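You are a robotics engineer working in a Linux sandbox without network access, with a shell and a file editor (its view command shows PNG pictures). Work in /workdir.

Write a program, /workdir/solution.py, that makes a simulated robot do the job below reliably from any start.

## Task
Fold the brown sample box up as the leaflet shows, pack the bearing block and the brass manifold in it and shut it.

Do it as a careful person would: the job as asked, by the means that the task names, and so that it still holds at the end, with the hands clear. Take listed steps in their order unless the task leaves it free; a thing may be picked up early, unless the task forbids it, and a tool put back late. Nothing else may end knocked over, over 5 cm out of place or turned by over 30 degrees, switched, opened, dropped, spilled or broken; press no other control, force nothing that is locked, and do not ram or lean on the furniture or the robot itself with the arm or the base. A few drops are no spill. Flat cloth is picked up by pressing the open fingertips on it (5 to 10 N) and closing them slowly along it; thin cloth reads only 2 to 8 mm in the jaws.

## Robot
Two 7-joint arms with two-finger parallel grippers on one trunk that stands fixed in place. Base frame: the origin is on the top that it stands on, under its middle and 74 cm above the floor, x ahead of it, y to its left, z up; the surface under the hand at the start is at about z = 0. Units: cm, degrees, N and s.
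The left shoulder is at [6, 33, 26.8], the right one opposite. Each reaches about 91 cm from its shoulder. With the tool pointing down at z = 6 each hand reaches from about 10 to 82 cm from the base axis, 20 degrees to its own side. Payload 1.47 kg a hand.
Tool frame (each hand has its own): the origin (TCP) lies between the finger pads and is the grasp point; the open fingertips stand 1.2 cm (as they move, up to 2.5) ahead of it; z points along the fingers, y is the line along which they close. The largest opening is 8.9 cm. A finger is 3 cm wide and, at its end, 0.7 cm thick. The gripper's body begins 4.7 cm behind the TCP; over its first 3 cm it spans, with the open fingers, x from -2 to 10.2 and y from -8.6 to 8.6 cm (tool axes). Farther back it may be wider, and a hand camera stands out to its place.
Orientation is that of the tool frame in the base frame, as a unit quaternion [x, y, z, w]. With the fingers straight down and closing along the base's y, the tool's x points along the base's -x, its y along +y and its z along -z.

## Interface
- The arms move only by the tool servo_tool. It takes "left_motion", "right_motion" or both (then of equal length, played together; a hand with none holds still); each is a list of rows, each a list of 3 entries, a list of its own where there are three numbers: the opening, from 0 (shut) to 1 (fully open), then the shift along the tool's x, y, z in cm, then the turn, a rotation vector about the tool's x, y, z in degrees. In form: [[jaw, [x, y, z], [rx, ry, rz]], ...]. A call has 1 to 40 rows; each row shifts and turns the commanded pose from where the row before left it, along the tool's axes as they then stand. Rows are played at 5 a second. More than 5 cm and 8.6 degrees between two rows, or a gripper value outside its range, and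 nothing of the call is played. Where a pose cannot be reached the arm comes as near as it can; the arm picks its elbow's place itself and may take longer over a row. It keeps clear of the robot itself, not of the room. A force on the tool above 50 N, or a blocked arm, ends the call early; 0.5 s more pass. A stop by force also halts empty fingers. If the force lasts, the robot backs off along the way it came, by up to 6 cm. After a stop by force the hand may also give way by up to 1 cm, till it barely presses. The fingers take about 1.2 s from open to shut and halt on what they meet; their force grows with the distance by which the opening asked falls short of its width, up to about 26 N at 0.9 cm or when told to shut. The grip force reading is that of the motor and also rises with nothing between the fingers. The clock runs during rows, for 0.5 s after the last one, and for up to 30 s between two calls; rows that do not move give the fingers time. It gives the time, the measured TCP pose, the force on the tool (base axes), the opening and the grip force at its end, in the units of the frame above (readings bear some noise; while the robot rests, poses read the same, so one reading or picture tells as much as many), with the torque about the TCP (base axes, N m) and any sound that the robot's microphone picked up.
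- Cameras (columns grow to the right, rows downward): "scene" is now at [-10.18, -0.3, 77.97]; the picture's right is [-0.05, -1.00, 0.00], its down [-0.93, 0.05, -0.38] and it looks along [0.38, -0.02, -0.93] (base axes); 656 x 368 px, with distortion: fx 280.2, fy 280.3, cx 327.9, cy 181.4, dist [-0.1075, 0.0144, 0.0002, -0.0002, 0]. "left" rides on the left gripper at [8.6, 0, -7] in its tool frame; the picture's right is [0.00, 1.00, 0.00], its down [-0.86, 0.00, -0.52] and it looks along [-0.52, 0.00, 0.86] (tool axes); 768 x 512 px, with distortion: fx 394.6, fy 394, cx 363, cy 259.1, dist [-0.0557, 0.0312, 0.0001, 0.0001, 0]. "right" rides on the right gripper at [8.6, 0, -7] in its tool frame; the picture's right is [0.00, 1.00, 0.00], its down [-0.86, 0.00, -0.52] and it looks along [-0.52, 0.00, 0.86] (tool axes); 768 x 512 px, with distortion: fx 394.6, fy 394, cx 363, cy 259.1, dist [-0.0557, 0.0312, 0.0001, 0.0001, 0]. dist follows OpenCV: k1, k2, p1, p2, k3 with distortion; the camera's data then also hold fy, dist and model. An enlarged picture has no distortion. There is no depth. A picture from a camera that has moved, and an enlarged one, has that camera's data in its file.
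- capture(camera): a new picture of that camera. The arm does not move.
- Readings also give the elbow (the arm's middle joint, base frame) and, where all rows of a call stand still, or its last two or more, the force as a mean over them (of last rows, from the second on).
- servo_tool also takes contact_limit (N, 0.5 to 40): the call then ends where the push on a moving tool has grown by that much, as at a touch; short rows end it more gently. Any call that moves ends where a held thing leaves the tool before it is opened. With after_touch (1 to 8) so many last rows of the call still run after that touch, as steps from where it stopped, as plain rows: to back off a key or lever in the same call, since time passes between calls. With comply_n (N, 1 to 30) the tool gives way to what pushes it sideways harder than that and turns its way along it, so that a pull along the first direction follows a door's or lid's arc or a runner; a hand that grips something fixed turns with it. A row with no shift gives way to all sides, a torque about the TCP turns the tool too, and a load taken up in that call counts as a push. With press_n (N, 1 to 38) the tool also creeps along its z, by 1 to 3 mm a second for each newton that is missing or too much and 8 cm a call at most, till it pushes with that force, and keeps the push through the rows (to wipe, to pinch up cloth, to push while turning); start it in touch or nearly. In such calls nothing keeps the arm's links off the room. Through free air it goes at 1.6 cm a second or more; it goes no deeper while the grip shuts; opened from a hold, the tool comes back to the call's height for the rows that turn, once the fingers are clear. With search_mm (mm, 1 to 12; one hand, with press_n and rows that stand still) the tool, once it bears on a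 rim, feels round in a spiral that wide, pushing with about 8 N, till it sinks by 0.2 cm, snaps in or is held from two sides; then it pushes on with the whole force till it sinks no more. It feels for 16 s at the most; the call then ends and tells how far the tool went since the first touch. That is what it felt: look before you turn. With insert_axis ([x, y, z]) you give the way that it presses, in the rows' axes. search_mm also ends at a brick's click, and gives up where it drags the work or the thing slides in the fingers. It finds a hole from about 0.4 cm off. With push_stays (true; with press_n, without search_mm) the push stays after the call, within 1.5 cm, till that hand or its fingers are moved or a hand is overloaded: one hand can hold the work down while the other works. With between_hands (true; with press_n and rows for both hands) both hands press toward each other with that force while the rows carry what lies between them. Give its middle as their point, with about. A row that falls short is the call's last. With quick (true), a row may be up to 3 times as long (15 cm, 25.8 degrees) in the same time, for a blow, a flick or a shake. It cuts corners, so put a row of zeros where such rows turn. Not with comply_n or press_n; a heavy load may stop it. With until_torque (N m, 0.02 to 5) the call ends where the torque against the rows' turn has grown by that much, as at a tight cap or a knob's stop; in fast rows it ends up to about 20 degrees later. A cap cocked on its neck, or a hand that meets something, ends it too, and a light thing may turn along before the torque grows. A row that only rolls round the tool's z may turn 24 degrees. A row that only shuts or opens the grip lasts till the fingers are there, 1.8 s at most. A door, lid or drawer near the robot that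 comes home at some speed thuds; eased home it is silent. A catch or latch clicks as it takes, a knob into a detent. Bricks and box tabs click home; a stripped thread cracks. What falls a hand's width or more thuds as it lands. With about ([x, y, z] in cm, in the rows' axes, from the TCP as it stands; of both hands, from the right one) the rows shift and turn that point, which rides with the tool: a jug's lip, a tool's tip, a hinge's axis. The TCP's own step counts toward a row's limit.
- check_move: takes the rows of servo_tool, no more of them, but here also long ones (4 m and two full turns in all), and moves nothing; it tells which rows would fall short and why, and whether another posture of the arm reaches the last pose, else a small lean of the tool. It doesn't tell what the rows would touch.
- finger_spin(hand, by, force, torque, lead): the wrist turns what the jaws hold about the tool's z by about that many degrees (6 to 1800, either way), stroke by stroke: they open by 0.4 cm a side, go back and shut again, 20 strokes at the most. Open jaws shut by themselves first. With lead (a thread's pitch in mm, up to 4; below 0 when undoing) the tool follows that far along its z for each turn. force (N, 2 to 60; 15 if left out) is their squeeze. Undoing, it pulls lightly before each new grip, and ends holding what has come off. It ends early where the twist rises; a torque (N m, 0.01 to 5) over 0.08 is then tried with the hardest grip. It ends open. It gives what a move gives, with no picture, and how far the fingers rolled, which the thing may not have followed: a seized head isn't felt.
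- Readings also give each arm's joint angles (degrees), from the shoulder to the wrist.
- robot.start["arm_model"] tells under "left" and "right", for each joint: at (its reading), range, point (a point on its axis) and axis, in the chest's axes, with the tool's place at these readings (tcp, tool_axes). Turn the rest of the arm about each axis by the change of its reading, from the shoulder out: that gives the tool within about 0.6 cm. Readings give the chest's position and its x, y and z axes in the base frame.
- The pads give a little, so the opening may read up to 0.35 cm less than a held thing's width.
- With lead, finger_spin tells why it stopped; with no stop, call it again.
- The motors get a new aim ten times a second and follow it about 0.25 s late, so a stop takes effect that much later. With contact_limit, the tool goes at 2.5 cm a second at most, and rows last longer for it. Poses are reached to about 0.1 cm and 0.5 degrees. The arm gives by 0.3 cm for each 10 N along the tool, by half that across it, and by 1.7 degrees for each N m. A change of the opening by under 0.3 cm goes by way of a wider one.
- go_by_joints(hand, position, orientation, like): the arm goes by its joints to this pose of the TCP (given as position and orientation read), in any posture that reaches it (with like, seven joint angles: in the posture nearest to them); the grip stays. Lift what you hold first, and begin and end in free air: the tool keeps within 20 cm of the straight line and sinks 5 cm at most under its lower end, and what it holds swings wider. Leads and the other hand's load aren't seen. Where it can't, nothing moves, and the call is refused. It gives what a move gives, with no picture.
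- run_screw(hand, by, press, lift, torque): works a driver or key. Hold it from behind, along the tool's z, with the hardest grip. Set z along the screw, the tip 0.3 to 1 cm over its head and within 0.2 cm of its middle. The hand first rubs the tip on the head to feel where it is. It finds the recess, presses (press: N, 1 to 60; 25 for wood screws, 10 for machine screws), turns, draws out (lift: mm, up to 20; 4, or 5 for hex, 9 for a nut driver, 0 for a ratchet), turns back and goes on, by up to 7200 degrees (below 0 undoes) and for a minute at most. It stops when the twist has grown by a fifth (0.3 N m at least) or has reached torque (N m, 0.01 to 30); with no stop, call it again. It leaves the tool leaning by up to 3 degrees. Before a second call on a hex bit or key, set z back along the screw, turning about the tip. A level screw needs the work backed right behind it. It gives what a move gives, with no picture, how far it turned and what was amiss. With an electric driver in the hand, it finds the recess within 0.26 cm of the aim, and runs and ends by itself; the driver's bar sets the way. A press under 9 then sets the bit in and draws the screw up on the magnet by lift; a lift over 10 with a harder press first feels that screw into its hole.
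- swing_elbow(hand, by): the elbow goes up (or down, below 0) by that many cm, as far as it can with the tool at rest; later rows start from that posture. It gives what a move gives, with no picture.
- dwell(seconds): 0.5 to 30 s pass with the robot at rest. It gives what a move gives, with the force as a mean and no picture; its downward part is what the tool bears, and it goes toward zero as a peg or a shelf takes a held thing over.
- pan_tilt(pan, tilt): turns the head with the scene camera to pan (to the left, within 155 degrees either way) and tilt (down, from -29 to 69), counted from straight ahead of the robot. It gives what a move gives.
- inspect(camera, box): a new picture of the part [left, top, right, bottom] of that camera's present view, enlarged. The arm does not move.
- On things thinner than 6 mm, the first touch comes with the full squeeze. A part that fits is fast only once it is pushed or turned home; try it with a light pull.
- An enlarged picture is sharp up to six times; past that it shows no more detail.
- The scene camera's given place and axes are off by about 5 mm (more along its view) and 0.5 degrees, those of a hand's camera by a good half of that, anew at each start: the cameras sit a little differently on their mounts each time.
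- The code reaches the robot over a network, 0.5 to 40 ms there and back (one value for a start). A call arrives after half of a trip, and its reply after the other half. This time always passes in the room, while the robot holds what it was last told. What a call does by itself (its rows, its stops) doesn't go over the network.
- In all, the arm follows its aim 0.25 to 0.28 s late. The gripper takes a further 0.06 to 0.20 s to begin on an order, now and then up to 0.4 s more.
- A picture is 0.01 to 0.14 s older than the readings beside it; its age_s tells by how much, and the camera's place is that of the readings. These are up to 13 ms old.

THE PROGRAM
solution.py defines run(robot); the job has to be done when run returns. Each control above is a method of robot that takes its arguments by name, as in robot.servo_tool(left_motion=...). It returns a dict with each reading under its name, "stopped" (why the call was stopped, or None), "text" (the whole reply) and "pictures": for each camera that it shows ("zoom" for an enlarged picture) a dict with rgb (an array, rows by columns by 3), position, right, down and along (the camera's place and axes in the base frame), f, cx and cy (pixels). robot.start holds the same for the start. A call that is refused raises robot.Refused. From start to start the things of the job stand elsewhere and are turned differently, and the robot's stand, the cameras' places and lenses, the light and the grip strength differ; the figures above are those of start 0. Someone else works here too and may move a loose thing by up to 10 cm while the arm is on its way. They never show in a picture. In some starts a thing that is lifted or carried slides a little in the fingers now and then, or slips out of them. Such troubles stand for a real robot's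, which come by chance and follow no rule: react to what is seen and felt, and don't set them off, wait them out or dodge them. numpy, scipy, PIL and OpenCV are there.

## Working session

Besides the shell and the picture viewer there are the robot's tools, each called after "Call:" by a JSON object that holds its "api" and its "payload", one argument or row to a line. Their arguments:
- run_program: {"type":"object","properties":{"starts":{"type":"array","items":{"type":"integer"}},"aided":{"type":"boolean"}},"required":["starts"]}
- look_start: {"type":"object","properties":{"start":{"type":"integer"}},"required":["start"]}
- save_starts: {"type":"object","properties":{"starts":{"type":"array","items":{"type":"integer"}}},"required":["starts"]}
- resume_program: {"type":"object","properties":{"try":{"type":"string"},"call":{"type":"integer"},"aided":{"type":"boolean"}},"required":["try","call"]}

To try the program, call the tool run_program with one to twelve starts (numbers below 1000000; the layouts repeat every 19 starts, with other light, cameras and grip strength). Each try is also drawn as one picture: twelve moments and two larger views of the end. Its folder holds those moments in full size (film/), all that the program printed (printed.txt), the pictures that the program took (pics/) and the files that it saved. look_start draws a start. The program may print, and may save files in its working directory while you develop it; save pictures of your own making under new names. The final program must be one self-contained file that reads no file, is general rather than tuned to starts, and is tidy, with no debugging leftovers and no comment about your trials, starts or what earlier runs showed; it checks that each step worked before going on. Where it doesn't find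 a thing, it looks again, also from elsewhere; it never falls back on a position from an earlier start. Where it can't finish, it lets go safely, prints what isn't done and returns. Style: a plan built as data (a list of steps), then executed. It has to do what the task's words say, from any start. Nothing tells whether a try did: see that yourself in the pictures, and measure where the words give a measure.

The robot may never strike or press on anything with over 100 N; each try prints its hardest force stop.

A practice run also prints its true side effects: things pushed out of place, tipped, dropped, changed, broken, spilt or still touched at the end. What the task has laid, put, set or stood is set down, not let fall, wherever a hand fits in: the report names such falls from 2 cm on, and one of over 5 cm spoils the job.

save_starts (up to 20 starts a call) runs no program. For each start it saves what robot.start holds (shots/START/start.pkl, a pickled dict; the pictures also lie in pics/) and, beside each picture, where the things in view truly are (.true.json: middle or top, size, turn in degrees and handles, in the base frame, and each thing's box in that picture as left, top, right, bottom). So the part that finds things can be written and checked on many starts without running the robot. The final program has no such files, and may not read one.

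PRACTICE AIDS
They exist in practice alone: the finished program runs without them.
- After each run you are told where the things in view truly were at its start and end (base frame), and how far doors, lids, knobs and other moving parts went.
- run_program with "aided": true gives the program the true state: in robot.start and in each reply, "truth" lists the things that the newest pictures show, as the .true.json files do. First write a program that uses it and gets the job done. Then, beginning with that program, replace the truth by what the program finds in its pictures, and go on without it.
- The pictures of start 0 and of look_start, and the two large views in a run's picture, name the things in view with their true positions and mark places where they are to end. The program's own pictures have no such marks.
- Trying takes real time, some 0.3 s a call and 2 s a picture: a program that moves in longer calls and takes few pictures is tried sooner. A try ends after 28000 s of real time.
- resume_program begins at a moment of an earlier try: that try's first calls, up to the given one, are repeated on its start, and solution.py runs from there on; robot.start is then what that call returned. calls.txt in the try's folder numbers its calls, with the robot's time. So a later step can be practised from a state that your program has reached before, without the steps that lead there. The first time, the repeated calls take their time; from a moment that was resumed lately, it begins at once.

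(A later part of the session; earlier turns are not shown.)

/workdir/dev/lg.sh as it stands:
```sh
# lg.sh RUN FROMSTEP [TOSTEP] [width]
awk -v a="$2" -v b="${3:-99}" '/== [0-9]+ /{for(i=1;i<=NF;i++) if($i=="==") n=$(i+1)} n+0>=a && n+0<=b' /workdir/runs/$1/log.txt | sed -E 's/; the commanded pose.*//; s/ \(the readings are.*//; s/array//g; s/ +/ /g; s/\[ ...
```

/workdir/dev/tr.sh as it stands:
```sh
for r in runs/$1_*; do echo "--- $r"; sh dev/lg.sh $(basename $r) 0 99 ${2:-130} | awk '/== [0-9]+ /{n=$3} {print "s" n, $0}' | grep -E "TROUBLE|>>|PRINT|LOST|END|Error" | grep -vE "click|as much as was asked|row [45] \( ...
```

Call:
{"api": "run_program", "payload": {
  "starts": [63,61,50,64,46,47,52,40,41,49,54,55],
  "aided": true
}}

```text
start 63: the simulator could not run this start; take another

start 61: the program ran to its end; ended at 1052 s after 597 calls; force stops 0; side effects: none; picture: runs/087_start61/film.png
truly, at the start (base frame, cm): brown sample box middle [3.3, -16.3, 0.2], turned -6.0 degrees; bearing block middle [53.3, -41.4, 0.9], turned -67.0 degrees; brown sample box inside top [3.4, -16.1, 0.3], turned -6.0 degrees; brass manifold middle [23.3, 36.6, 0.9], turned -153.0 degrees; leaflet middle [34.7, 4.6, 13.3], turned -87.0 degrees; stapler arm middle [34.5, -35.9, 4.1], turned to -0.0 degrees (shut 0.0, open 9.0); stapler middle [34.5, -36.0, 1.6], turned 77.0 degrees; brown sample box right back ear middle [15.8, -6.8, 0.2], turned to 0.0 degrees (shut 90.0, open 0.0); brown sample box right lid wing middle [15.8, 4.2, 0.2], turned to 0.0 degrees (shut 90.0, open 0.0); brown sample box right side middle [14.7, -17.5, 0.2], turned to -0.0 degrees (shut 90.0, open 0.0)
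truly, at the end (base frame, cm): brown sample box middle [13.9, -16.7, 0.2], turned 1.0 degrees; brown sample box inside top [13.9, -16.5, 0.3], turned 1.0 degrees; stapler arm middle [34.5, -35.9, 4.1], turned to -0.0 degrees (shut 0.0, open 9.0)
truly, parts that move: stapler arm turns from 0 (shut) to 9 (open) degrees: -0 at the start, -0 to -0 on the way, -0 at the end; brown sample box right back ear turns from 90 (shut) to 0 (open) degrees: 0 at the start, -23.3 to 146.3 on the way, 89.5 at the end; brown sample box right lid wing turns from 90 (shut) to 0 (open) degrees: 0 at the start, 0 to 156.8 on the way, 92.4 at the end; brown sample box right side turns from 90 (shut) to 0 (open) degrees: -0 at the start, -0 to 144.7 on the way, 90.2 at the end; brown sample box lid flap turns from 90 (shut) to 0 (open) degrees: 0 at the start, 0 to 112.8 on the way, 87.7 at the end; brown sample box lid turns from 90 (shut) to 0 (open) degrees: 0 at the start, -0.7 to 92.1 on the way, 92.1 at the end; brown sample box back wall turns from 90 (shut) to 0 (open) degrees: -0 at the start, -0.2 to 90.5 on the way, 87.7 at the end; brown sample box left lid wing turns from 90 (shut) to 0 (open) degrees: 0 at the start, 0 to 153.8 on the way, 90.6 at the end

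start 50: the program ran to its end; ended at 971 s after 526 calls; force stops 0; side effects: none; picture: runs/087_start50/film.png
truly, at the start (base frame, cm): brown sample box middle [1.7, -17.7, 0.2], turned -4.0 degrees; bearing block middle [50.9, -42.0, 0.9], turned -179.0 degrees; brown sample box inside top [1.7, -17.5, 0.3], turned -4.0 degrees; brass manifold middle [33.9, 26.1, 0.9], turned -66.0 degrees; leaflet middle [39.3, -8.5, 13.3], turned -86.0 degrees; stapler arm middle [39.5, -40.9, 4.1], turned to -0.0 degrees (shut 0.0, open 9.0); stapler middle [39.5, -41.0, 1.6], turned 77.0 degrees; brown sample box right lid wing middle [13.6, 3.1, 0.2], turned to 0.0 degrees (shut 90.0, open 0.0); brown sample box right back ear middle [13.9, -7.9, 0.2], turned to 0.0 degrees (shut 90.0, open 0.0)
truly, at the end (base frame, cm): brown sample box middle [18.0, -16.1, 0.2], turned 0.0 degrees; stapler arm middle [39.5, -40.9, 4.1], turned to -0.0 degrees (shut 0.0, open 9.0)
truly, parts that move: stapler arm turns from 0 (shut) to 9 (open) degrees: -0 at the start, -0 to -0 on the way, -0 at the end; brown sample box right lid wing turns from 90 (shut) to 0 (open) degrees: 0 at the start, 0 to 160 on the way, 94.2 at the end; brown sample box right back ear turns from 90 (shut) to 0 (open) degrees: 0 at the start, -22.3 to 147.6 on the way, 89.5 at the end; brown sample box lid flap turns from 90 (shut) to 0 (open) degrees: 0 at the start, 0 to 114.8 on the way, 87.5 at the end; brown sample box lid turns from 90 (shut) to 0 (open) degrees: 0 at the start, -0.7 to 92.2 on the way, 92.2 at the end; brown sample box right side turns from 90 (shut) to 0 (open) degrees: -0 at the start, -0.1 to 144.4 on the way, 90 at the end; brown sample box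 back wall turns from 90 (shut) to 0 (open) degrees: -0 at the start, -0.3 to 90.5 on the way, 87.7 at the end; brown sample box left lid wing turns from 90 (shut) to 0 (open) degrees: 0 at the start, 0 to 154.2 on the way, 90.8 at the end

start 64: the program ran to its end; ended at 1070 s after 593 calls; force stops 0; side effects: none; picture: runs/087_start64/film.png
truly, at the start (base frame, cm): brown sample box middle [23.6, 26.1, 0.2], turned -63.0 degrees; bearing block middle [25.4, -23.1, 0.9], turned -111.0 degrees; brown sample box inside top [23.7, 26.2, 0.3], turned -63.0 degrees; brass manifold middle [55.4, 48.3, 0.9], turned -168.0 degrees; leaflet middle [49.4, 8.5, 13.3], turned -134.0 degrees; brown sample box right side middle [28.8, 15.9, 0.2], turned to -0.0 degrees (shut 90.0, open 0.0); brown sample box right back ear middle [38.4, 20.9, 0.2], turned to 0.0 degrees (shut 90.0, open 0.0); brown sample box left lid wing middle [38.1, 45.2, 0.2], turned to 0.0 degrees (shut 90.0, open 0.0); brown sample box right front ear middle [19.2, 11.0, 0.2], turned to -0.0 degrees (shut 90.0, open 0.0); brown sample box left back ear middle [27.9, 41.2, 0.2], turned to 0.0 degrees (shut 90.0, open 0.0); stapler arm middle [20.3, -14.4, 4.1], turned to -0.0 degrees (shut 0.0, open 9.0); brown sample box lid middle [42.5, 35.9, 0.2], turned to 0.0 degrees (shut 90.0, open 0.0); brown sample box right lid wing middle [47.5, 26.8, 0.2], turned to 0.0 degrees (shut 90.0, open 0.0); brown sample box lid flap middle [51.3, 40.4, 0.2], turned to 0.0 degrees (shut 90.0, open 0.0); stapler middle [20.2, -14.5, 1.6], turned 32.0 degrees; brown sample box back wall middle [33.3, 31.1, 0.2], turned to -0.0 degrees (shut 90.0, open 0.0)
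truly, at the end (base frame, cm): brown sample box middle [17.8, 4.7, 0.2], turned -1.0 degrees; brown sample box inside top [17.8, 4.9, 0.3], turned -1.0 degrees
truly, parts that move: brown sample box right side turns from 90 (shut) to 0 (open) degrees: -0 at the start, -0 to 143.2 on the way, 89.9 at the end; brown sample box right back ear turns from 90 (shut) to 0 (open) degrees: 0 at the start, -19.1 to 148.8 on the way, 89.5 at the end; brown sample box left lid wing turns from 90 (shut) to 0 (open) degrees: 0 at the start, 0 to 157.7 on the way, 92.8 at the end; brown sample box right front ear turns from 90 (shut) to 0 (open) degrees: -0 at the start, -19.1 to 147.8 on the way, 89.6 at the end; brown sample box left back ear turns from 90 (shut) to 0 (open) degrees: 0 at the start, -27.4 to 145.4 on the way, 89.5 at the end; stapler arm turns from 0 (shut) to 9 (open) degrees: -0 at the start, -0 to -0 on the way, -0 at the end; brown sample box lid turns from 90 (shut) to 0 (open) degrees: 0 at the start, -0.5 to 92.2 on the way, 92.2 at the end; brown sample box right lid wing turns from 90 (shut) to 0 (open) degrees: 0 at the start, 0 to 158.1 on the way, 93.1 at the end

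start 46: the program ran to its end; ended at 62 s after 45 calls; force stops 0; side effects: none; picture: runs/087_start46/film.png
truly, at the start (base frame, cm): brown sample box middle [16.5, -2.4, 0.2], turned 7.0 degrees; bearing block middle [57.7, -10.8, 0.9], turned 13.0 degrees; brown sample box inside top [16.5, -2.3, 0.3], turned 7.0 degrees; brass manifold middle [24.2, 43.5, 0.9], turned -47.0 degrees; leaflet middle [40.1, 11.9, 13.3], turned -85.0 degrees; stapler arm middle [39.5, -20.9, 4.1], turned to -0.0 degrees (shut 0.0, open 9.0); brown sample box right front ear middle [29.2, -11.7, 0.2], turned to -0.0 degrees (shut 90.0, open 0.0); stapler middle [39.5, -21.0, 1.6], turned 77.0 degrees; brown sample box right side middle [27.9, -1.0, 0.2], turned to -0.0 degrees (shut 90.0, open 0.0); brown sample box right back ear middle [26.5, 9.6, 0.2], turned to 0.0 degrees (shut 90.0, open 0.0); brown sample box front wall middle [17.9, -13.3, 0.2], turned to -0.0 degrees (shut 90.0, open 0.0); brown sample box wall top middle [18.3, -16.4, 0.2], turned to -0.0 degrees (shut 90.0, open 0.0); brown sample box inner wall middle [18.6, -19.4, 0.2], turned to -0.0 degrees (shut 90.0, open 0.0); brown sample box back wall middle [15.2, 8.4, 0.2], turned to -0.0 degrees (shut 90.0, open 0.0); brown sample box right lid wing middle [24.1, 20.3, 0.2], turned to 0.0 degrees (shut 90.0, open 0.0)
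truly, at the end (base frame, cm): brown sample box middle [16.5, -2.4, 0.2], turned 7.0 degrees; bearing block middle [60.2, -6.6, 0.9], turned 21.0 degrees; brown sample box inside top [16.5, -2.3, 0.3], turned 7.0 degrees; brass manifold middle [24.2, 43.5, 0.9], turned -47.0 degrees
truly, parts that move: stapler arm turns from 0 (shut) to 9 (open) degrees: -0 at the start, -0 to -0 on the way, -0 at the end; brown sample box right front ear turns from 90 (shut) to 0 (open) degrees: -0 at the start, -0 to -0 on the way, -0 at the end; brown sample box right side turns from 90 (shut) to 0 (open) degrees: -0 at the start, -0 to -0 on the way, -0 at the end; brown sample box right back ear turns from 90 (shut) to 0 (open) degrees: 0 at the start, 0 to 0 on the way, 0 at the end; brown sample box front wall turns from 90 (shut) to 0 (open) degrees: -0 at the start, -0 to -0 on the way, -0 at the end; brown sample box wall top turns from 90 (shut) to 0 (open) degrees: -0 at the start, -0 to -0 on the way, -0 at the end; brown sample box inner wall turns from 90 (shut) to 0 (open) degrees: -0 at the start, -0 to -0 on the way, -0 at the end; brown sample box back wall turns from 90 (shut) to 0 (open) degrees: -0 at the start, -0 to -0 on the way, -0 at the end

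start 47: the program ran to its end; ended at 857 s after 470 calls; force stops 0; side effects: none; picture: runs/087_start47/film.png
truly, at the start (base frame, cm): brown sample box middle [16.6, 11.4, 0.2], turned 17.0 degrees; bearing block middle [55.8, -15.6, 0.9], turned -57.0 degrees; brown sample box inside top [16.5, 11.5, 0.3], turned 17.0 degrees; brass manifold middle [22.2, 55.9, 0.9], turned 114.0 degrees; leaflet middle [44.8, 20.0, 13.3], turned -89.0 degrees; stapler arm middle [39.5, -15.9, 4.1], turned to -0.0 degrees (shut 0.0, open 9.0); brown sample box right front ear middle [30.6, 4.3, 0.2], turned to -0.0 degrees (shut 90.0, open 0.0); stapler middle [39.5, -16.0, 1.6], turned 77.0 degrees; brown sample box right side middle [27.5, 14.6, 0.2], turned to -0.0 degrees (shut 90.0, open 0.0); brown sample box inner wall middle [21.4, -5.0, 0.2], turned to -0.0 degrees (shut 90.0, open 0.0); brown sample box wall top middle [20.6, -2.1, 0.2], turned to -0.0 degrees (shut 90.0, open 0.0); brown sample box front wall middle [19.7, 0.9, 0.2], turned to -0.0 degrees (shut 90.0, open 0.0); brown sample box lid flap middle [7.7, 41.3, 0.2], turned to 0.0 degrees (shut 90.0, open 0.0)
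truly, at the end (base frame, cm): brown sample box middle [26.5, -16.4, 0.2], turned 1.0 degrees; bearing block middle [29.6, -16.5, 1.2], turned 91.0 degrees; brown sample box inside top [26.5, -16.2, 0.3], turned 1.0 degrees; brass manifold middle [39.3, 0.3, 0.9], turned -88.0 degrees; brown sample box wall top middle [26.7, -24.3, 5.7], turned to 83.1 degrees (shut 90.0, open 0.0)
truly, parts that move: stapler arm turns from 0 (shut) to 9 (open) degrees: -0 at the start, -0 to -0 on the way, -0 at the end; brown sample box right front ear turns from 90 (shut) to 0 (open) degrees: -0 at the start, -20.1 to 148.1 on the way, 89.6 at the end; brown sample box right side turns from 90 (shut) to 0 (open) degrees: -0 at the start, -0 to 143.6 on the way, 89.9 at the end; brown sample box inner wall turns from 90 (shut) to 0 (open) degrees: -0 at the start, -0 to 110.3 on the way, 96.1 at the end; brown sample box wall top turns from 90 (shut) to 0 (open) degrees: -0 at the start, -0.1 to 97.9 on the way, 83.1 at the end; brown sample box front wall turns from 90 (shut) to 0 (open) degrees: -0 at the start, -0.1 to 91.9 on the way, 89.5 at the end; brown sample box lid flap turns from 90 (shut) to 0 (open) degrees: 0 at the start, 0 to 94.9 on the way, 53.5 at the end; brown sample box right lid wing turns from 90 (shut) to 0 (open) degrees: 0 at the start, 0 to 158.8 on the way, 93.9 at the end

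start 52: the program ran to its end; ended at 773 s after 416 calls; force stops 0; side effects: none; picture: runs/087_start52/film.png
truly, at the start (base frame, cm): brown sample box middle [9.9, -17.8, 0.2], turned 3.0 degrees; bearing block middle [56.5, -15.1, 0.9], turned 87.0 degrees; brown sample box inside top [9.9, -17.7, 0.3], turned 3.0 degrees; brass manifold middle [26.5, 24.6, 0.9], turned -21.0 degrees; stapler arm middle [39.5, -40.9, 4.1], turned to -0.0 degrees (shut 0.0, open 9.0); stapler middle [39.5, -41.0, 1.6], turned 77.0 degrees; leaflet middle [38.6, -6.1, 13.3], turned -101.0 degrees; brown sample box right front ear middle [21.9, -27.9, 0.2], turned to -0.0 degrees (shut 90.0, open 0.0); notebook middle [50.0, 41.0, 0.7], turned -82.0 degrees; brown sample box right side middle [21.3, -17.2, 0.2], turned to -0.0 degrees (shut 90.0, open 0.0); brown sample box right lid wing middle [18.9, 4.4, 0.2], turned to 0.0 degrees (shut 90.0, open 0.0)
truly, at the end (base frame, cm): brown sample box middle [27.5, -3.4, 0.2], turned -1.0 degrees; bearing block middle [52.1, -36.1, 0.9], turned 133.0 degrees; brown sample box inside top [27.5, -3.2, 0.3], turned -1.0 degrees; brass manifold middle [31.9, 40.1, 0.9], turned -21.0 degrees; brown sample box left back ear middle [21.8, 4.8, 3.1], turned to 85.1 degrees (shut 90.0, open 0.0); brown sample box right back ear middle [33.7, 4.5, 3.2], turned to 86.1 degrees (shut 90.0, open 0.0); brown sample box back wall middle [27.7, 7.5, 0.2], turned to 0.0 degrees (shut 90.0, open 0.0); brown sample box wall top middle [27.3, -14.8, 5.0], turned to 36.5 degrees (shut 90.0, open 0.0); brown sample box lid middle [28.0, 17.9, 0.2], turned to -0.0 degrees (shut 90.0, open 0.0); brown sample box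 inner wall middle [27.3, -12.2, 6.1], turned to 72.3 degrees (shut 90.0, open 0.0); brown sample box left lid wing middle [17.6, 18.5, 0.2], turned to 0.1 degrees (shut 90.0, open 0.0); brown sample box right lid wing middle [38.3, 18.0, 0.2], turned to 0.1 degrees (shut 90.0, open 0.0); brown sample box left side middle [18.7, -3.2, 2.9], turned to 86.3 degrees (shut 90.0, open 0.0); brown sample box right side middle [36.4, -3.6, 2.9], turned to 84.8 degrees (shut 90.0, open 0.0); brown sample box front wall middle [27.3, -13.2, 2.4], turned to 54.2 degrees (shut 90.0, open 0.0); brown sample box right front ear middle [33.3, -11.5, 3.2], turned to 86.9 degrees (shut 90.0, open 0.0)
truly, parts that move: stapler arm turns from 0 (shut) to 9 (open) degrees: -0 at the start, -0 to -0 on the way, -0 at the end; brown sample box right front ear turns from 90 (shut) to 0 (open) degrees: -0 at the start, -17.9 to 148.9 on the way, 86.9 at the end; brown sample box right side turns from 90 (shut) to 0 (open) degrees: -0 at the start, -0 to 142.7 on the way, 84.8 at the end; brown sample box right lid wing turns from 90 (shut) to 0 (open) degrees: 0 at the start, 0 to 0.1 on the way, 0.1 at the end; brown sample box right back ear turns from 90 (shut) to 0 (open) degrees: 0 at the start, -17.8 to 148.4 on the way, 86.1 at the end; brown sample box front wall turns from 90 (shut) to 0 (open) degrees: -0 at the start, -0.1 to 99.7 on the way, 54.2 at the end; brown sample box lid flap turns from 90 (shut) to 0 (open) degrees: 0 at the start, 0 to 0.1 on the way, 0.1 at the end; brown sample box lid turns from 90 (shut) to 0 (open) degrees: 0 at the start, -0.5 to 0.1 on the way, -0 at the end

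start 40: the program ran to its end; ended at 958 s after 537 calls; force stops 2, the hardest at 50 N; side effects: none; picture: runs/087_start40/film.png
truly, at the start (base frame, cm): brown sample box middle [9.0, -14.2, 0.2], turned -1.0 degrees; bearing block middle [47.6, -43.6, 0.9], turned -88.0 degrees; brown sample box inside top [9.0, -14.0, 0.3], turned -1.0 degrees; brass manifold middle [26.8, 21.1, 0.9], turned 136.0 degrees; leaflet middle [47.7, -6.2, 13.3], turned -98.0 degrees; stapler arm middle [39.5, -40.9, 4.1], turned to -0.0 degrees (shut 0.0, open 9.0); stapler middle [39.5, -41.0, 1.6], turned 77.0 degrees; brown sample box right back ear middle [20.6, -3.6, 0.2], turned to 0.0 degrees (shut 90.0, open 0.0); brown sample box right side middle [20.4, -14.4, 0.2], turned to -0.0 degrees (shut 90.0, open 0.0); brown sample box right front ear middle [20.2, -25.1, 0.2], turned to -0.0 degrees (shut 90.0, open 0.0); brown sample box right lid wing middle [19.7, 7.3, 0.2], turned to 0.0 degrees (shut 90.0, open 0.0); brown sample box inner wall middle [8.7, -31.2, 0.2], turned to -0.0 degrees (shut 90.0, open 0.0)
truly, at the end (base frame, cm): brown sample box middle [23.9, -16.3, 0.2], turned 1.0 degrees; stapler arm middle [39.5, -40.9, 4.1], turned to -0.0 degrees (shut 0.0, open 9.0); brown sample box wall top middle [24.0, -24.2, 5.7], turned to 81.4 degrees (shut 90.0, open 0.0)
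truly, parts that move: stapler arm turns from 0 (shut) to 9 (open) degrees: -0 at the start, -0 to -0 on the way, -0 at the end; brown sample box right back ear turns from 90 (shut) to 0 (open) degrees: 0 at the start, -19.4 to 148.8 on the way, 89.5 at the end; brown sample box right side turns from 90 (shut) to 0 (open) degrees: -0 at the start, -0.1 to 143.3 on the way, 90.2 at the end; brown sample box right front ear turns from 90 (shut) to 0 (open) degrees: -0 at the start, -19.4 to 147.4 on the way, 89.6 at the end; brown sample box right lid wing turns from 90 (shut) to 0 (open) degrees: 0 at the start, 0 to 156.5 on the way, 92.3 at the end; brown sample box inner wall turns from 90 (shut) to 0 (open) degrees: -0 at the start, -0 to 110.2 on the way, 97.8 at the end; brown sample box lid flap turns from 90 (shut) to 0 (open) degrees: 0 at the start, 0 to 112.9 on the way, 88.1 at the end; brown sample box lid turns from 90 (shut) to 0 (open) degrees: 0 at the start, -0.7 to 91.8 on the way, 91.8 at the end

start 41: the program ran to its end; ended at 990 s after 575 calls; force stops 2, the hardest at 50 N; side effects: none; picture: runs/087_start41/film.png
truly, at the start (base frame, cm): brown sample box middle [-0.3, -15.6, 0.2], turned 2.0 degrees; bearing block middle [51.1, -35.3, 0.9], turned 7.0 degrees; brown sample box inside top [-0.3, -15.4, 0.3], turned 2.0 degrees; brass manifold middle [23.5, 31.8, 0.9], turned -161.0 degrees; leaflet middle [33.6, -1.9, 13.3], turned -84.0 degrees; stapler arm middle [34.5, -35.9, 4.1], turned to -0.0 degrees (shut 0.0, open 9.0); stapler middle [34.5, -36.0, 1.6], turned 77.0 degrees; brown sample box right side middle [11.1, -15.1, 0.2], turned to -0.0 degrees (shut 90.0, open 0.0); brown sample box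 right back ear middle [10.7, -4.4, 0.2], turned to 0.0 degrees (shut 90.0, open 0.0)
truly, at the end (base frame, cm): brown sample box middle [24.8, -14.3, 4.6], turned 1.0 degrees; bearing block middle [51.1, -35.3, 0.9], turned 7.0 degrees; brown sample box inside top [24.8, -14.1, 4.7], turned 1.0 degrees; brass manifold middle [30.1, 39.9, 0.9], turned -162.0 degrees; brown sample box wall top middle [24.9, -17.8, 13.6], turned to 80.9 degrees (shut 90.0, open 0.0); brown sample box inner wall middle [24.9, -18.9, 11.2], turned to 98.3 degrees (shut 90.0, open 0.0); brown sample box front wall middle [24.9, -19.6, 11.5], turned to 89.6 degrees (shut 90.0, open 0.0); brown sample box left side middle [16.1, -12.9, 7.0], turned to 88.7 degrees (shut 90.0, open 0.0); brown sample box right side middle [33.5, -12.6, 7.0], turned to 89.7 degrees (shut 90.0, open 0.0); brown sample box left back ear middle [18.9, -6.1, 2.5], turned to 83.8 degrees (shut 90.0, open 0.0); brown sample box right back ear middle [30.4, -6.0, 2.5], turned to 85.2 degrees (shut 90.0, open 0.0); brown sample box lid flap middle [24.3, 15.6, 0.2], turned to 1.4 degrees (shut 90.0, open 0.0); brown sample box back wall middle [24.7, -4.7, 0.2], turned to 33.6 degrees (shut 90.0, open 0.0); brown sample box left lid wing middle [16.3, 5.9, 2.3], turned to 90.5 degrees (shut 90.0, open 0.0); brown sample box right lid wing middle [32.6, 6.1, 2.3], turned to 93.3 degrees (shut 90.0, open 0.0); brown sample box lid middle [24.5, 5.7, 0.2], turned to -0.2 degrees (shut 90.0, open 0.0)
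truly, parts that move: stapler arm turns from 0 (shut) to 9 (open) degrees: -0 at the start, -0 to -0 on the way, -0 at the end; brown sample box right side turns from 90 (shut) to 0 (open) degrees: -0 at the start, -0.1 to 144.3 on the way, 89.7 at the end; brown sample box right back ear turns from 90 (shut) to 0 (open) degrees: 0 at the start, -22.2 to 146.9 on the way, 85.2 at the end; brown sample box right lid wing turns from 90 (shut) to 0 (open) degrees: 0 at the start, 0 to 157.9 on the way, 93.3 at the end; brown sample box lid flap turns from 90 (shut) to 0 (open) degrees: 0 at the start, 0 to 1.5 on the way, 1.4 at the end; brown sample box lid turns from 90 (shut) to 0 (open) degrees: 0 at the start, -0.4 to 0.1 on the way, -0.2 at the end; brown sample box back wall turns from 90 (shut) to 0 (open) degrees: -0 at the start, -0.1 to 90.3 on the way, 33.6 at the end; brown sample box left lid wing turns from 90 (shut) to 0 (open) degrees: 0 at the start, 0 to 151.6 on the way, 90.5 at the end

start 49: the program ran to its end; ended at 1178 s after 688 calls; force stops 0; side effects: none; picture: runs/087_start49/film.png
truly, at the start (base frame, cm): brown sample box middle [1.8, -16.0, 0.2], turned -8.0 degrees; bearing block middle [49.5, -56.1, 0.9], turned -50.0 degrees; brown sample box inside top [1.8, -15.9, 0.3], turned -8.0 degrees; brass manifold middle [21.6, 24.5, 0.9], turned -19.0 degrees; leaflet middle [39.3, -9.5, 13.3], turned -93.0 degrees; stapler arm middle [34.5, -45.9, 4.1], turned to -0.0 degrees (shut 0.0, open 9.0); stapler middle [34.5, -46.0, 1.6], turned 77.0 degrees; brown sample box right back ear middle [14.6, -7.0, 0.2], turned to 0.0 degrees (shut 90.0, open 0.0); brown sample box right lid wing middle [15.1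, 3.9, 0.2], turned to 0.0 degrees (shut 90.0, open 0.0); brown sample box right side middle [13.1, -17.7, 0.2], turned to -0.0 degrees (shut 90.0, open 0.0)
truly, at the end (base frame, cm): brown sample box middle [24.3, -16.7, 0.2], turned 0.0 degrees; brown sample box wall top middle [24.3, -24.5, 5.7], turned to 81.3 degrees (shut 90.0, open 0.0); stapler arm middle [34.5, -45.9, 4.1], turned to -0.0 degrees (shut 0.0, open 9.0); brown sample box front wall middle [24.3, -24.9, 2.9], turned to 89.5 degrees (shut 90.0, open 0.0); brown sample box lid flap middle [24.3, -23.7, 3.4], turned to 87.7 degrees (shut 90.0, open 0.0); brown sample box inner wall middle [24.3, -24.2, 3.0], turned to 97.8 degrees (shut 90.0, open 0.0); stapler middle [34.5, -46.0, 1.6], turned 77.0 degrees; brown sample box lid middle [24.3, -16.0, 5.7], turned to 92.1 degrees (shut 90.0, open 0.0); brown sample box back wall middle [24.4, -8.4, 2.9], turned to 87.7 degrees (shut 90.0, open 0.0); brown sample box right lid wing middle [32.4, -16.3, 3.6], turned to 92.8 degrees (shut 90.0, open 0.0); brown sample box left lid wing middle [16.2, -16.3, 3.6], turned to 91.7 degrees (shut 90.0, open 0.0); brown sample box right side middle [33.0, -16.7, 2.9], turned to 89.8 degrees (shut 90.0, open 0.0); brown sample box left side middle [15.7, -16.7, 2.9], turned to 89.3 degrees (shut 90.0, open 0.0); leaflet middle [50.1, -9.4, 13.3], turned -91.0 degrees; notebook middle [45.0, 36.0, 0.7], turned -82.0 degrees
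truly, parts that move: stapler arm turns from 0 (shut) to 9 (open) degrees: -0 at the start, -0 to -0 on the way, -0 at the end; brown sample box right back ear turns from 90 (shut) to 0 (open) degrees: 0 at the start, -21.7 to 147.1 on the way, 89.5 at the end; brown sample box right lid wing turns from 90 (shut) to 0 (open) degrees: 0 at the start, 0 to 157.6 on the way, 92.8 at the end; brown sample box right side turns from 90 (shut) to 0 (open) degrees: -0 at the start, -0.1 to 144.1 on the way, 89.8 at the end; brown sample box lid flap turns from 90 (shut) to 0 (open) degrees: 0 at the start, 0 to 114.2 on the way, 87.7 at the end; brown sample box lid turns from 90 (shut) to 0 (open) degrees: 0 at the start, -0.6 to 92.3 on the way, 92.1 at the end; brown sample box back wall turns from 90 (shut) to 0 (open) degrees: -0 at the start, -0.3 to 90.5 on the way, 87.7 at the end; brown sample box left lid wing turns from 90 (shut) to 0 (open) degrees: 0 at the start, 0 to 155.6 on the way, 91.7 at the end

start 54: the program ran to its end; ended at 985 s after 550 calls; force stops 0; side effects: none; picture: runs/087_start54/film.png
truly, at the start (base frame, cm): brown sample box middle [5.1, 16.6, 0.2], turned -4.0 degrees; bearing block middle [50.1, -0.6, 0.9], turned 117.0 degrees; brown sample box inside top [5.1, 16.8, 0.3], turned -4.0 degrees; brass manifold middle [25.9, 45.6, 0.9], turned -89.0 degrees; leaflet middle [30.7, 16.5, 13.3], turned -95.0 degrees; stapler arm middle [34.5, -15.9, 4.1], turned to -0.0 degrees (shut 0.0, open 9.0); stapler middle [34.5, -16.0, 1.6], turned 77.0 degrees; brown sample box right front ear middle [15.6, 5.0, 0.2], turned to -0.0 degrees (shut 90.0, open 0.0); brown sample box lid flap middle [7.6, 47.7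, 0.2], turned to 0.0 degrees (shut 90.0, open 0.0); brown sample box right side middle [16.5, 15.7, 0.2], turned to -0.0 degrees (shut 90.0, open 0.0)
truly, at the end (base frame, cm): brown sample box middle [25.0, -16.0, 0.2], turned 2.0 degrees; bearing block middle [28.1, -15.6, 1.2], turned -88.0 degrees; brown sample box inside top [24.9, -15.9, 0.3], turned 2.0 degrees; brass manifold middle [37.5, 2.3, 0.9], turned 92.0 degrees; brown sample box wall top middle [25.2, -23.9, 5.7], turned to 83.9 degrees (shut 90.0, open 0.0)
truly, parts that move: stapler arm turns from 0 (shut) to 9 (open) degrees: -0 at the start, -0 to -0 on the way, -0 at the end; brown sample box right front ear turns from 90 (shut) to 0 (open) degrees: -0 at the start, -16.9 to 148 on the way, 89.6 at the end; brown sample box lid flap turns from 90 (shut) to 0 (open) degrees: 0 at the start, 0 to 95.2 on the way, 52.6 at the end; brown sample box right side turns from 90 (shut) to 0 (open) degrees: -0 at the start, -0 to 142.4 on the way, 89.9 at the end; brown sample box right back ear turns from 90 (shut) to 0 (open) degrees: 0 at the start, -16.8 to 148.6 on the way, 85.9 at the end; brown sample box lid turns from 90 (shut) to 0 (open) degrees: 0 at the start, -0.9 to 3.2 on the way, -0.9 at the end; brown sample box back wall turns from 90 (shut) to 0 (open) degrees: -0 at the start, -0.1 to 84.1 on the way, 28 at the end; brown sample box left lid wing turns from 90 (shut) to 0 (open) degrees: 0 at the start, 0 to 156.3 on the way, 92.6 at the end

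start 55: the program ran to its end; ended at 1038 s after 581 calls; force stops 1, the hardest at 50 N; side effects: none; picture: runs/087_start55/film.png
truly, at the start (base frame, cm): brown sample box middle [6.0, 16.1, 0.2], turned 15.0 degrees; bearing block middle [50.4, -23.9, 0.9], turned 51.0 degrees; brown sample box inside top [6.0, 16.3, 0.3], turned 15.0 degrees; brass manifold middle [25.4, 52.4, 0.9], turned 128.0 degrees; leaflet middle [37.8, 18.4, 13.3], turned -91.0 degrees; stapler arm middle [39.5, -15.9, 4.1], turned to -0.0 degrees (shut 0.0, open 9.0); stapler middle [39.5, -16.0, 1.6], turned 77.0 degrees; brown sample box lid flap middle [-1.9, 46.4, 0.2], turned to 0.0 degrees (shut 90.0, open 0.0); brown sample box right lid wing middle [10.5, 39.7, 0.2], turned to 0.0 degrees (shut 90.0, open 0.0); brown sample box right front ear middle [19.8, 8.6, 0.2], turned to -0.0 degrees (shut 90.0, open 0.0)
truly, at the end (base frame, cm): brown sample box middle [21.8, -16.4, 0.2], turned 0.0 degrees; brown sample box wall top middle [21.9, -24.2, 5.7], turned to 84.2 degrees (shut 90.0, open 0.0)
truly, parts that move: stapler arm turns from 0 (shut) to 9 (open) degrees: -0 at the start, -0 to -0 on the way, -0 at the end; brown sample box lid flap turns from 90 (shut) to 0 (open) degrees: 0 at the start, 0 to 114.1 on the way, 87.2 at the end; brown sample box right lid wing turns from 90 (shut) to 0 (open) degrees: 0 at the start, 0 to 155.1 on the way, 91.3 at the end; brown sample box right front ear turns from 90 (shut) to 0 (open) degrees: -0 at the start, -14.8 to 148.1 on the way, 89.6 at the end; brown sample box right back ear turns from 90 (shut) to 0 (open) degrees: 0 at the start, -14.8 to 148.1 on the way, 89.5 at the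 end; brown sample box right side turns from 90 (shut) to 0 (open) degrees: -0 at the start, -0 to 141.9 on the way, 90.1 at the end; brown sample box lid turns from 90 (shut) to 0 (open) degrees: 0 at the start, -0.7 to 92.5 on the way, 92.5 at the end; brown sample box back wall turns from 90 (shut) to 0 (open) degrees: -0 at the start, -0 to 90.5 on the way, 87.7 at the end
```

```bash
cd /workdir; sh dev/tr.sh 087 150
```

```text
--- runs/087_start40
s3  86 >> stopped in row 14 (right hand): F passed its limit at 50 N
s3  97 >> stopped in row 9 (right hand): F passed its limit at 50 N
s25  958 PRINT The box is folded, packed and shut.
s25  958 END call 537 real 1779
--- runs/087_start41
s3  111 >> stopped in row 3 (right hand): F passed its limit at 50 N
s4  190 >> stopped in row 2 (right hand): F passed its limit at 50 N
s4  190 TROUBLE stopped in row 2 (right hand): F passed its limit at 50 N
s18  879 TROUBLE the edge did not come up
s18  929 TROUBLE the edge did not come up
s18  982 TROUBLE the edge did not come up
s18  990 PRINT Not done: fold the flap; set the box on its bottom; pack the bearing block; pack the manifold; shut 
s18  990 END call 575 real 1835
--- runs/087_start46
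s1  49 TROUBLE the fingers met something on their way to the bearing block
s1  62 TROUBLE found no way to carry the bearing block
s1  62 TROUBLE found no way to carry the bearing block
s1  62 PRINT Not done: move the leaflet away; clear the work area; lay the blank out; fold up the near side wall;
s1  62 END call 45 real 106
--- runs/087_start47
s21  842 >> heard: thud | stopped in row 35 (left hand): the held thing left the tool
s21  842 TROUBLE what was held slipped from the fingers
s21  856 TROUBLE found no way to carry the manifold
s21  856 TROUBLE found no way to carry the manifold
s21  856 PRINT Not done: pack the manifold; shut the box; push the box aside; put back what was moved; take the han
s21  856 END call 470 real 1668
--- runs/087_start49
s3  87 >> left hand out of reach, approached as far as the arm can: row 8 (row 8: the arm would meet the robot's body; short by 0.3 cm and 0.0 degrees)
s3  87 TROUBLE a pose was out of reach
s20  916 >> stopped in row 8 (right hand): the held thing left the tool
s20  916 TROUBLE what was held slipped from the fingers
s20  935 TROUBLE the fingers met something on their way to the bearing block
s22  1074 TROUBLE the lid has not stayed shut
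s22  1126 TROUBLE the lid has not stayed shut
s22  1178 TROUBLE the lid has not stayed shut
s22  1178 PRINT Not done: shut the box; push the box aside; put back what was moved; take the hands away.
s22  1178 END call 688 real 2111
--- runs/087_start50
s25  971 PRINT The box is folded, packed and shut.
s25  971 END call 526 real 1860
--- runs/087_start52
s14  717 >> stopped in row 6 (right hand): the held thing left the tool
s14  773 END call 416 real 1512
--- runs/087_start54
s21  972 >> heard: thud | stopped in row 40 (left hand): the held thing left the tool
s21  972 TROUBLE what was held slipped from the fingers
s21  985 TROUBLE found no way to carry the manifold
s21  985 TROUBLE found no way to carry the manifold
s21  985 PRINT Not done: pack the manifold; shut the box; push the box aside; put back what was moved; take the han
s21  985 END call 550 real 1866
--- runs/087_start55
s4  190 >> stopped in row 6 (right hand): F passed its limit at 50 N
s4  190 TROUBLE stopped in row 6 (right hand): F passed its limit at 50 N
s22  940 >> stopped in row 3 (left hand): the held thing left the tool
s25  1038 PRINT The box is folded, packed and shut.
s25  1038 END call 581 real 1875
--- runs/087_start61
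s25  1052 PRINT The box is folded, packed and shut.
s25  1052 END call 597 real 1989
--- runs/087_start64
s22  945 >> stopped in row 3 (left hand): the held thing left the tool
s25  1070 PRINT The box is folded, packed and shut.
s25  1070 END call 593 real 1937
```

```bash
cd /workdir; tail -32 runs/087_start52/log.txt | cut -c1-200; cat runs/087_start52/printed.txt | tail; tail -5 runs/087_start52/calls.txt | cut -c1-300
```

```text
  689   <67> box (27.4 -2.9 -1.1) err 0.04 0.14 -0.1  sh 1.00
  696    bear l tip [27.62  2.62  0.44] err [ 0.08 -0.    0.13] F [-1  1  6] w 0.0 [145 -26 -99 164  30  -9   9]
  698    bear l tip [27.61  2.6   0.35] err [ 0.12 -0.08  0.34] F [-2  1 12] w 0.0 [ 145  -27 -100  164   30  -10    9]
  700    bear l tip [27.61  2.6   0.33] err [ 0.17 -0.11  0.61] F [-2  1 19] w 0.0 [ 146  -27 -100  164   30  -10    8]
  701    bear l tip [27.62  2.6   0.31] err [ 0.24 -0.16  0.83] F [-3  3 27] w 0.0 [ 146  -28 -100  164   29  -10    8]
  702    bear l tip [27.61  2.6   0.31] err [ 0.36 -0.28  0.9 ] F [-2  1 26] w 0.0 [ 145  -28 -100  165   29  -11    8]
  704    bear l tip [27.61  2.61  0.32] err [ 0.42 -0.3   0.99] F [-1 -1 28] w 0.0 [ 145  -28 -100  165   29  -11    8]
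  704    holds l tip [0.07 5.48 0.32] err [ 0.43 -0.29  0.99] F [-1 -1 28] w 0.0 [ 145  -28 -100  165   29  -11    8]
  704   <68> box (27.5 -3.2 -1.2) err 0.06 -0.21 -0.2 f=53 i=47 sh 1.00
  704   <68> box (27.5 -3.2 -1.2) err 0.06 -0.22 -0.2  sh 1.00
  714    roll r tip [-0.06 -5.69  3.71] err [-0.07 -0.07  0.  ] F [ 0 -1  2] w 4.95 [ 46 -11   1 163  10  24  40]
  716    roll r tip [-0.02 -5.77  2.73] err [-0.02 -0.03  0.03] F [ 0 -2  2] w 4.73 [ 46  -9   2 163   9  23  40]
  717    >> stopped in row 6 (right hand): the held thing left the tool; the commanded pose is now the measured one
  719    roll r tip [-0.04 -6.17  1.83] err [-0.03 -0.11  0.02] F [-2 -2  2] w 4.15 [ 45  -7   2 162   8  22  42]
  721    roll r tip [ 0.08 -6.51  1.06] err [ 0.08 -0.07  0.02] F [-1 -4  5] w 3.46 [ 45  -5   2 162   6  20  42]
  722    roll r tip [ 0.08 -6.94  0.71] err [0.07 0.   0.04] F [-1  0  4] w 2.56 [ 44  -5   3 163   4  20  44]
  724    roll r tip [ 0.07 -7.44  0.58] err [ 0.06 -0.09 -0.07] F [3 0 0] w 1.6 [ 43  -4   3 162   0  22  47]
  726    roll r tip [ 0.02 -7.7   0.65] err [ 0.01 -0.04 -0.1 ] F [ 1 -1  0] w 1.08 [ 43  -5   3 162   0  22  47]
  728    pinch r tip [ 0.01 -7.78  0.71] err [ 0.    0.06 -0.13] F [ 0  2 -1] w 0.91 [ 43  -5   3 162   1  22  47]
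  733    >> stopped in row 6 (right hand): the force on the tool changed by as much as was asked; the commanded pose now lies on the row's line, as far along as the tool got
  733    seat r tip [ 0.12 -7.91  2.13] err [0. 0. 0.] F [0 0 1] w 0.92 [ 43  -8   3 162   1  26  46]
  740    seat r tip [-0.1  -7.9   1.61] err [-0.1  -0.01  0.87] F [-8 -8 23] w 0.91 [ 43  -8   4 163   1  25  46]
  749    press r tip [ 0.03 -7.52  5.72] err [0.02 0.25 0.62] F [-3 -1 16] w 0.0 [ 42 -16   4 161   2  34  46]
  755    press r tip [ 3.02 -7.52  5.76] err [0.01 0.26 0.66] F [-5  2 15] w 0.0 [ 40 -12   2 157   2  34  42]
  761    press r tip [-2.95 -7.53  5.74] err [0.04 0.24 0.64] F [-4  1 15] w 0.0 [ 44 -20   8 165   5  35  48]
  768   <69> box (27.6 -3.7 -1.2) err 0.06 -0.28 -0.2 s=86 i=19 sh 1.00
  768   <69> box (27.6 -3.7 -1.2) err 0.06 -0.28 -0.2 i=9 sh 1.00
  768 TROUBLE the tabs have not clicked home
  768     l tip [0.06 6.14 0.45] err [ 0.07 -0.06  0.01] F [-1  0  5] w 0.0 [ 146  -28 -100  165   29  -11    8]
  768     r tip [ -0.05 -21.56  24.82] err [ 0.04 -0.02 -0.18] F [0 0 0] w 0.0 [ 11 -53   6 150   5  83 106]
  773 PRINT Not done: click the tabs home; fold the back wall; fold the far wing; fold the near wing; fold the f
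  773 END call 416 real 1512
412 767.6 s servo_tool
413 767.6 s capture
414 769.4 s servo_tool
415 770.5 s servo_tool
416 772.9 s servo_tool
```

```bash
cd /workdir; cat runs/087_start46/log.txt | cut -c1-200; sh dev/lg.sh 087_start47 21 99 200;  sh dev/lg.sh 087_start54 21 99 200
```

```text
    0 == 0 look over the table  call 0  real 0
    5    by joints right [  36.   -8.    4.   98.    1.   91. -141.] [-29. -62.  -4. 134.  13.  81. -30.]
   10    by joints left [-72. -13.  -1. 103.  -0.  91. 106.] [-29. -62.  -4. 134.  13.  81. -30.]
   21   <5> leaflet (39.7 11.7 4.8) err -0.45 -0.20 -0.2  
   21   <5> rail (65.4 11.5 -0.1)   
   21   <5> box (16.2 -2.3 7.0) err -0.30 0.12 0.0  
   21   <5> stapler (39.1 -20.5 76.9)   
   21   <5> bearing block (57.3 -10.4 13.2) err -0.40 0.40 0.2  
   25    elbow l tip [57.39 16.85 41.35] err [-0.12 -0.16 -0.11] F [-1  1  1] w 0.0 [-31 -18  45 107   5  56  14]
   30    elbow r tip [ 57.65 -17.11  41.41] err [ 0.14 -0.1  -0.05] F [ 0  0 -1] w 0.0 [-30 -17  44 107   4  55  14]
   33   <7> manifold (23.8 43.4 -46.6) err -0.37 -0.13 0.4  
   33 == 1 move the leaflet away  call 27  real 58
   33    leaflet to [55.02 11.68 -0.07] 45.49906878381321
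   33    tight 0.39 to carry the bearing block
   40    by joints right [-29. -30. -14. 127.  16.  59. -48.] [  25.   13.   -0.   77.    0.   89. -169.]
   45   <8> bearing block (58.3 -10.9 12.7) err 0.63 -0.10 -0.3  sh 1.00
   45    carry bearing block 0 right [ 52.   -20.   -31.79] [15, 15, 15, 15, 15] z [ 0.  0. -1.]
   49    >> stopped in row 1 (right hand): the force on the tool changed by as much as was asked; the commanded pose now lies on the row's line, as far along as the tool got
   49 TROUBLE the fingers met something on their way to the bearing block
   49     l tip [32.49 56.54 37.3 ] err [0. 0. 0.] F [-1  0  0] w 0.0 [-29 -30 -13 127  16  59 -47]
   49     r tip [ 38.59 -13.72   1.13] err [0. 0. 0.] F [-1  0  2] w 6.24 [  21   30    3  111   -1   39 -170]
   54    by joints right [  18.   15.    6.   76.   -1.   89. -169.] [-29. -62.  -4. 134.  13.  81. -30.]
   62   <11> bearing block (60.1 -5.8 16.6) err -0.09 0.82 -4.4  
   62    leaflet to [55.02 11.68 -0.07] 45.49906878381321
   62 TROUBLE found no way to carry the bearing block
   62     l tip [19.54 42.1  43.85] err [-0.09 -0.11  0.39] F [0 1 1] w 0.0 [-32 -62  -2 133  15  82 -32]
   62     r tip [  9.34 -41.16  43.49] err [-0.02  0.01  0.03] F [1 0 0] w 0.0 [-27 -62  -4 134  12  81 -29]
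   62    leaflet to [55.02 11.68 -0.07] 45.49906878381321
   62 TROUBLE found no way to carry the bearing block
   62     l tip [19.54 42.1  43.85] err [-0.09 -0.11  0.39] F [0 1 1] w 0.0 [-32 -62  -2 133  15  82 -32]
   62     r tip [  9.34 -41.16  43.49] err [-0.02  0.01  0.03] F [1 0 0] w 0.0 [-27 -62  -4 134  12  81 -29]
   62 PRINT Not done: move the leaflet away; clear the work area; lay the blank out; fold up the near side wall;
   62 END call 45 real 106
 818 == 21 pack the manifold call 445 real 1621
 830 <92> manifold (22.2 55.9 -66.3) err 0.03 0.02 -0.3 sh 1.00
 830 carry manifold 0 left [22.95 -16.58 91.37] [6, 6, 6, 6, 6, 6, 6, 6, 6, 6, 6, 6, 6, 6, 6, 6, 6, 11, 15, 15, 15, 15, 15, 15, 15, 15, 11, 11, 11, 11, 11, 11, 11, 11, 11, 11, 11, 11, 11, 11] z [0. 0.
 842 >> heard: thud | stopped in row 35 (left hand): the held thing left the tool
 842 TROUBLE what was held slipped from the fingers
 842 l tip [12.9 8.49 8.16] err [0. 0. 0.] F [-1 -1 -1] w 0.0 [-71 -41 112 111 45 60 112]
 842 r tip [14.11 -41.95 37.48] err [0. 0. 0.] F [0 0 0] w 0.01 [-8 -33 -29 126 3 58 -37]
 848 elbow l tip [39.17 -7.69 34.53] err [0.02 -0.02 -0.02] F [1 0 0] w 0.0 [-86 -15 128 81 12 90 134]
 849 by joints left [-86. -15. 128. 81. 12. 90. 134.] [-29. -62. -4. 134. 13. 81. -30.]
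 856 way 0 right 1.00 1.68 [39.24 0.08 -88.14]
 856 way 0 left 1.00 1.68 [39.22 0.77 -89.9]
 856 way 0 right 1.00 1.21 [39.24 0.08 -87.95]
 856 way 0 left 1.00 1.20 [39.21 0.76 -89.46]
 856 way 0 left 1.00 1.14 [39.22 0.76 -90.21]
 856 way 1 scene 1.00 1.72 [-0.78 -3.97 -2.56]
 856 way 1 scene 1.00 1.69 [-0.22 -3.98 3.08]
 856 way 1 scene 0.97 1.20 [-1.53 -3.86 -13.52]
 856 <95> manifold (-0.8 -4.0 -2.6) err -40.08 -4.27 85.4 
 856 TROUBLE found no way to carry the manifold
 856 l tip [5.47 58.41 43.46] err [-0. 0.03 -0.] F [1 -1 1] w 0.0 [-26 -62 -4 134 11 81 -28]
 856 r tip [3.41 -25.64 43.42] err [-0.05 -0.05 -0.04] F [0 0 0] w 0.01 [-14 -63 -8 134 3 80 -20]
 856 TROUBLE found no way to carry the manifold
 856 l tip [5.47 58.41 43.46] err [-0. 0.03 -0.] F [1 -1 1] w 0.0 [-26 -62 -4 134 11 81 -28]
 856 r tip [3.41 -25.64 43.42] err [-0.05 -0.05 -0.04] F [0 0 0] w 0.01 [-14 -63 -8 134 3 80 -20]
 856 PRINT Not done: pack the manifold; shut the box; push the box aside; put back what was moved; take the han
 856 END call 470 real 1668
 937 == 21 pack the manifold call 526 real 1804
 950 <124> manifold (26.0 45.5 -88.5) err 0.15 -0.14 0.5 sh 1.00
 958 carry manifold 0 left [21.47 -16.28 91.9] [6, 6, 6, 6, 6, 6, 6, 6, 6, 6, 6, 15, 15, 15, 15, 15, 15, 15, 15, 15, 15, 11, 11, 11, 11, 11, 11, 11, 11, 11, 11, 11, 11, 11] z [0. 0. -1.]
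 972 >> heard: thud | stopped in row 40 (left hand): the held thing left the tool
 972 TROUBLE what was held slipped from the fingers
 972 l tip [12.95 12.48 8.21] err [0. 0. 0.] F [0 0 0] w 0.0 [2 17 49 124 -18 46 -26]
 972 r tip [15.17 -42.26 37.53] err [0. 0. 0.] F [0 0 0] w 0.0 [-6 -34 -30 126 2 58 -36]
 977 elbow l tip [37.5 -3.3 34.56] err [0. -0.04 0.01] F [0 0 0] w 0.0 [-2 2 52 92 -1 87 -38]
 985 way 0 right 1.00 1.60 [37.56 1.96 -89.23]
 985 way 0 left 1.00 1.45 [37.77 2.28 -89.52]
 985 way 1 scene 1.00 1.60 [-0.03 -3.78 -1.1]
 985 way 1 scene 1.00 1.57 [0.47 -3.77 -175.28]
 985 way 1 scene 0.97 1.11 [-0.67 -3.71 -7.84]
 985 <127> manifold (-0.0 -3.8 -1.1) err -37.53 -6.08 86.9 
 985 TROUBLE found no way to carry the manifold
 985 l tip [7.58 57.9 43.45] err [0.1 -0.04 -0.02] F [0 -1 -1] w 0.0 [-28 -62 -4 134 12 81 -29]
 985 r tip [4.74 -26.01 43.32] err [0.05 -0. -0.14] F [0 0 -1] w 0.0 [-14 -63 -9 134 2 79 -19]
 985 TROUBLE found no way to carry the manifold
 985 l tip [7.58 57.9 43.45] err [0.1 -0.04 -0.02] F [0 -1 -1] w 0.0 [-28 -62 -4 134 12 81 -29]
 985 r tip [4.74 -26.01 43.32] err [0.05 -0. -0.14] F [0 0 -1] w 0.0 [-14 -63 -9 134 2 79 -19]
 985 PRINT Not done: pack the manifold; shut the box; push the box aside; put back what was moved; take the han
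 985 END call 550 real 1866
```

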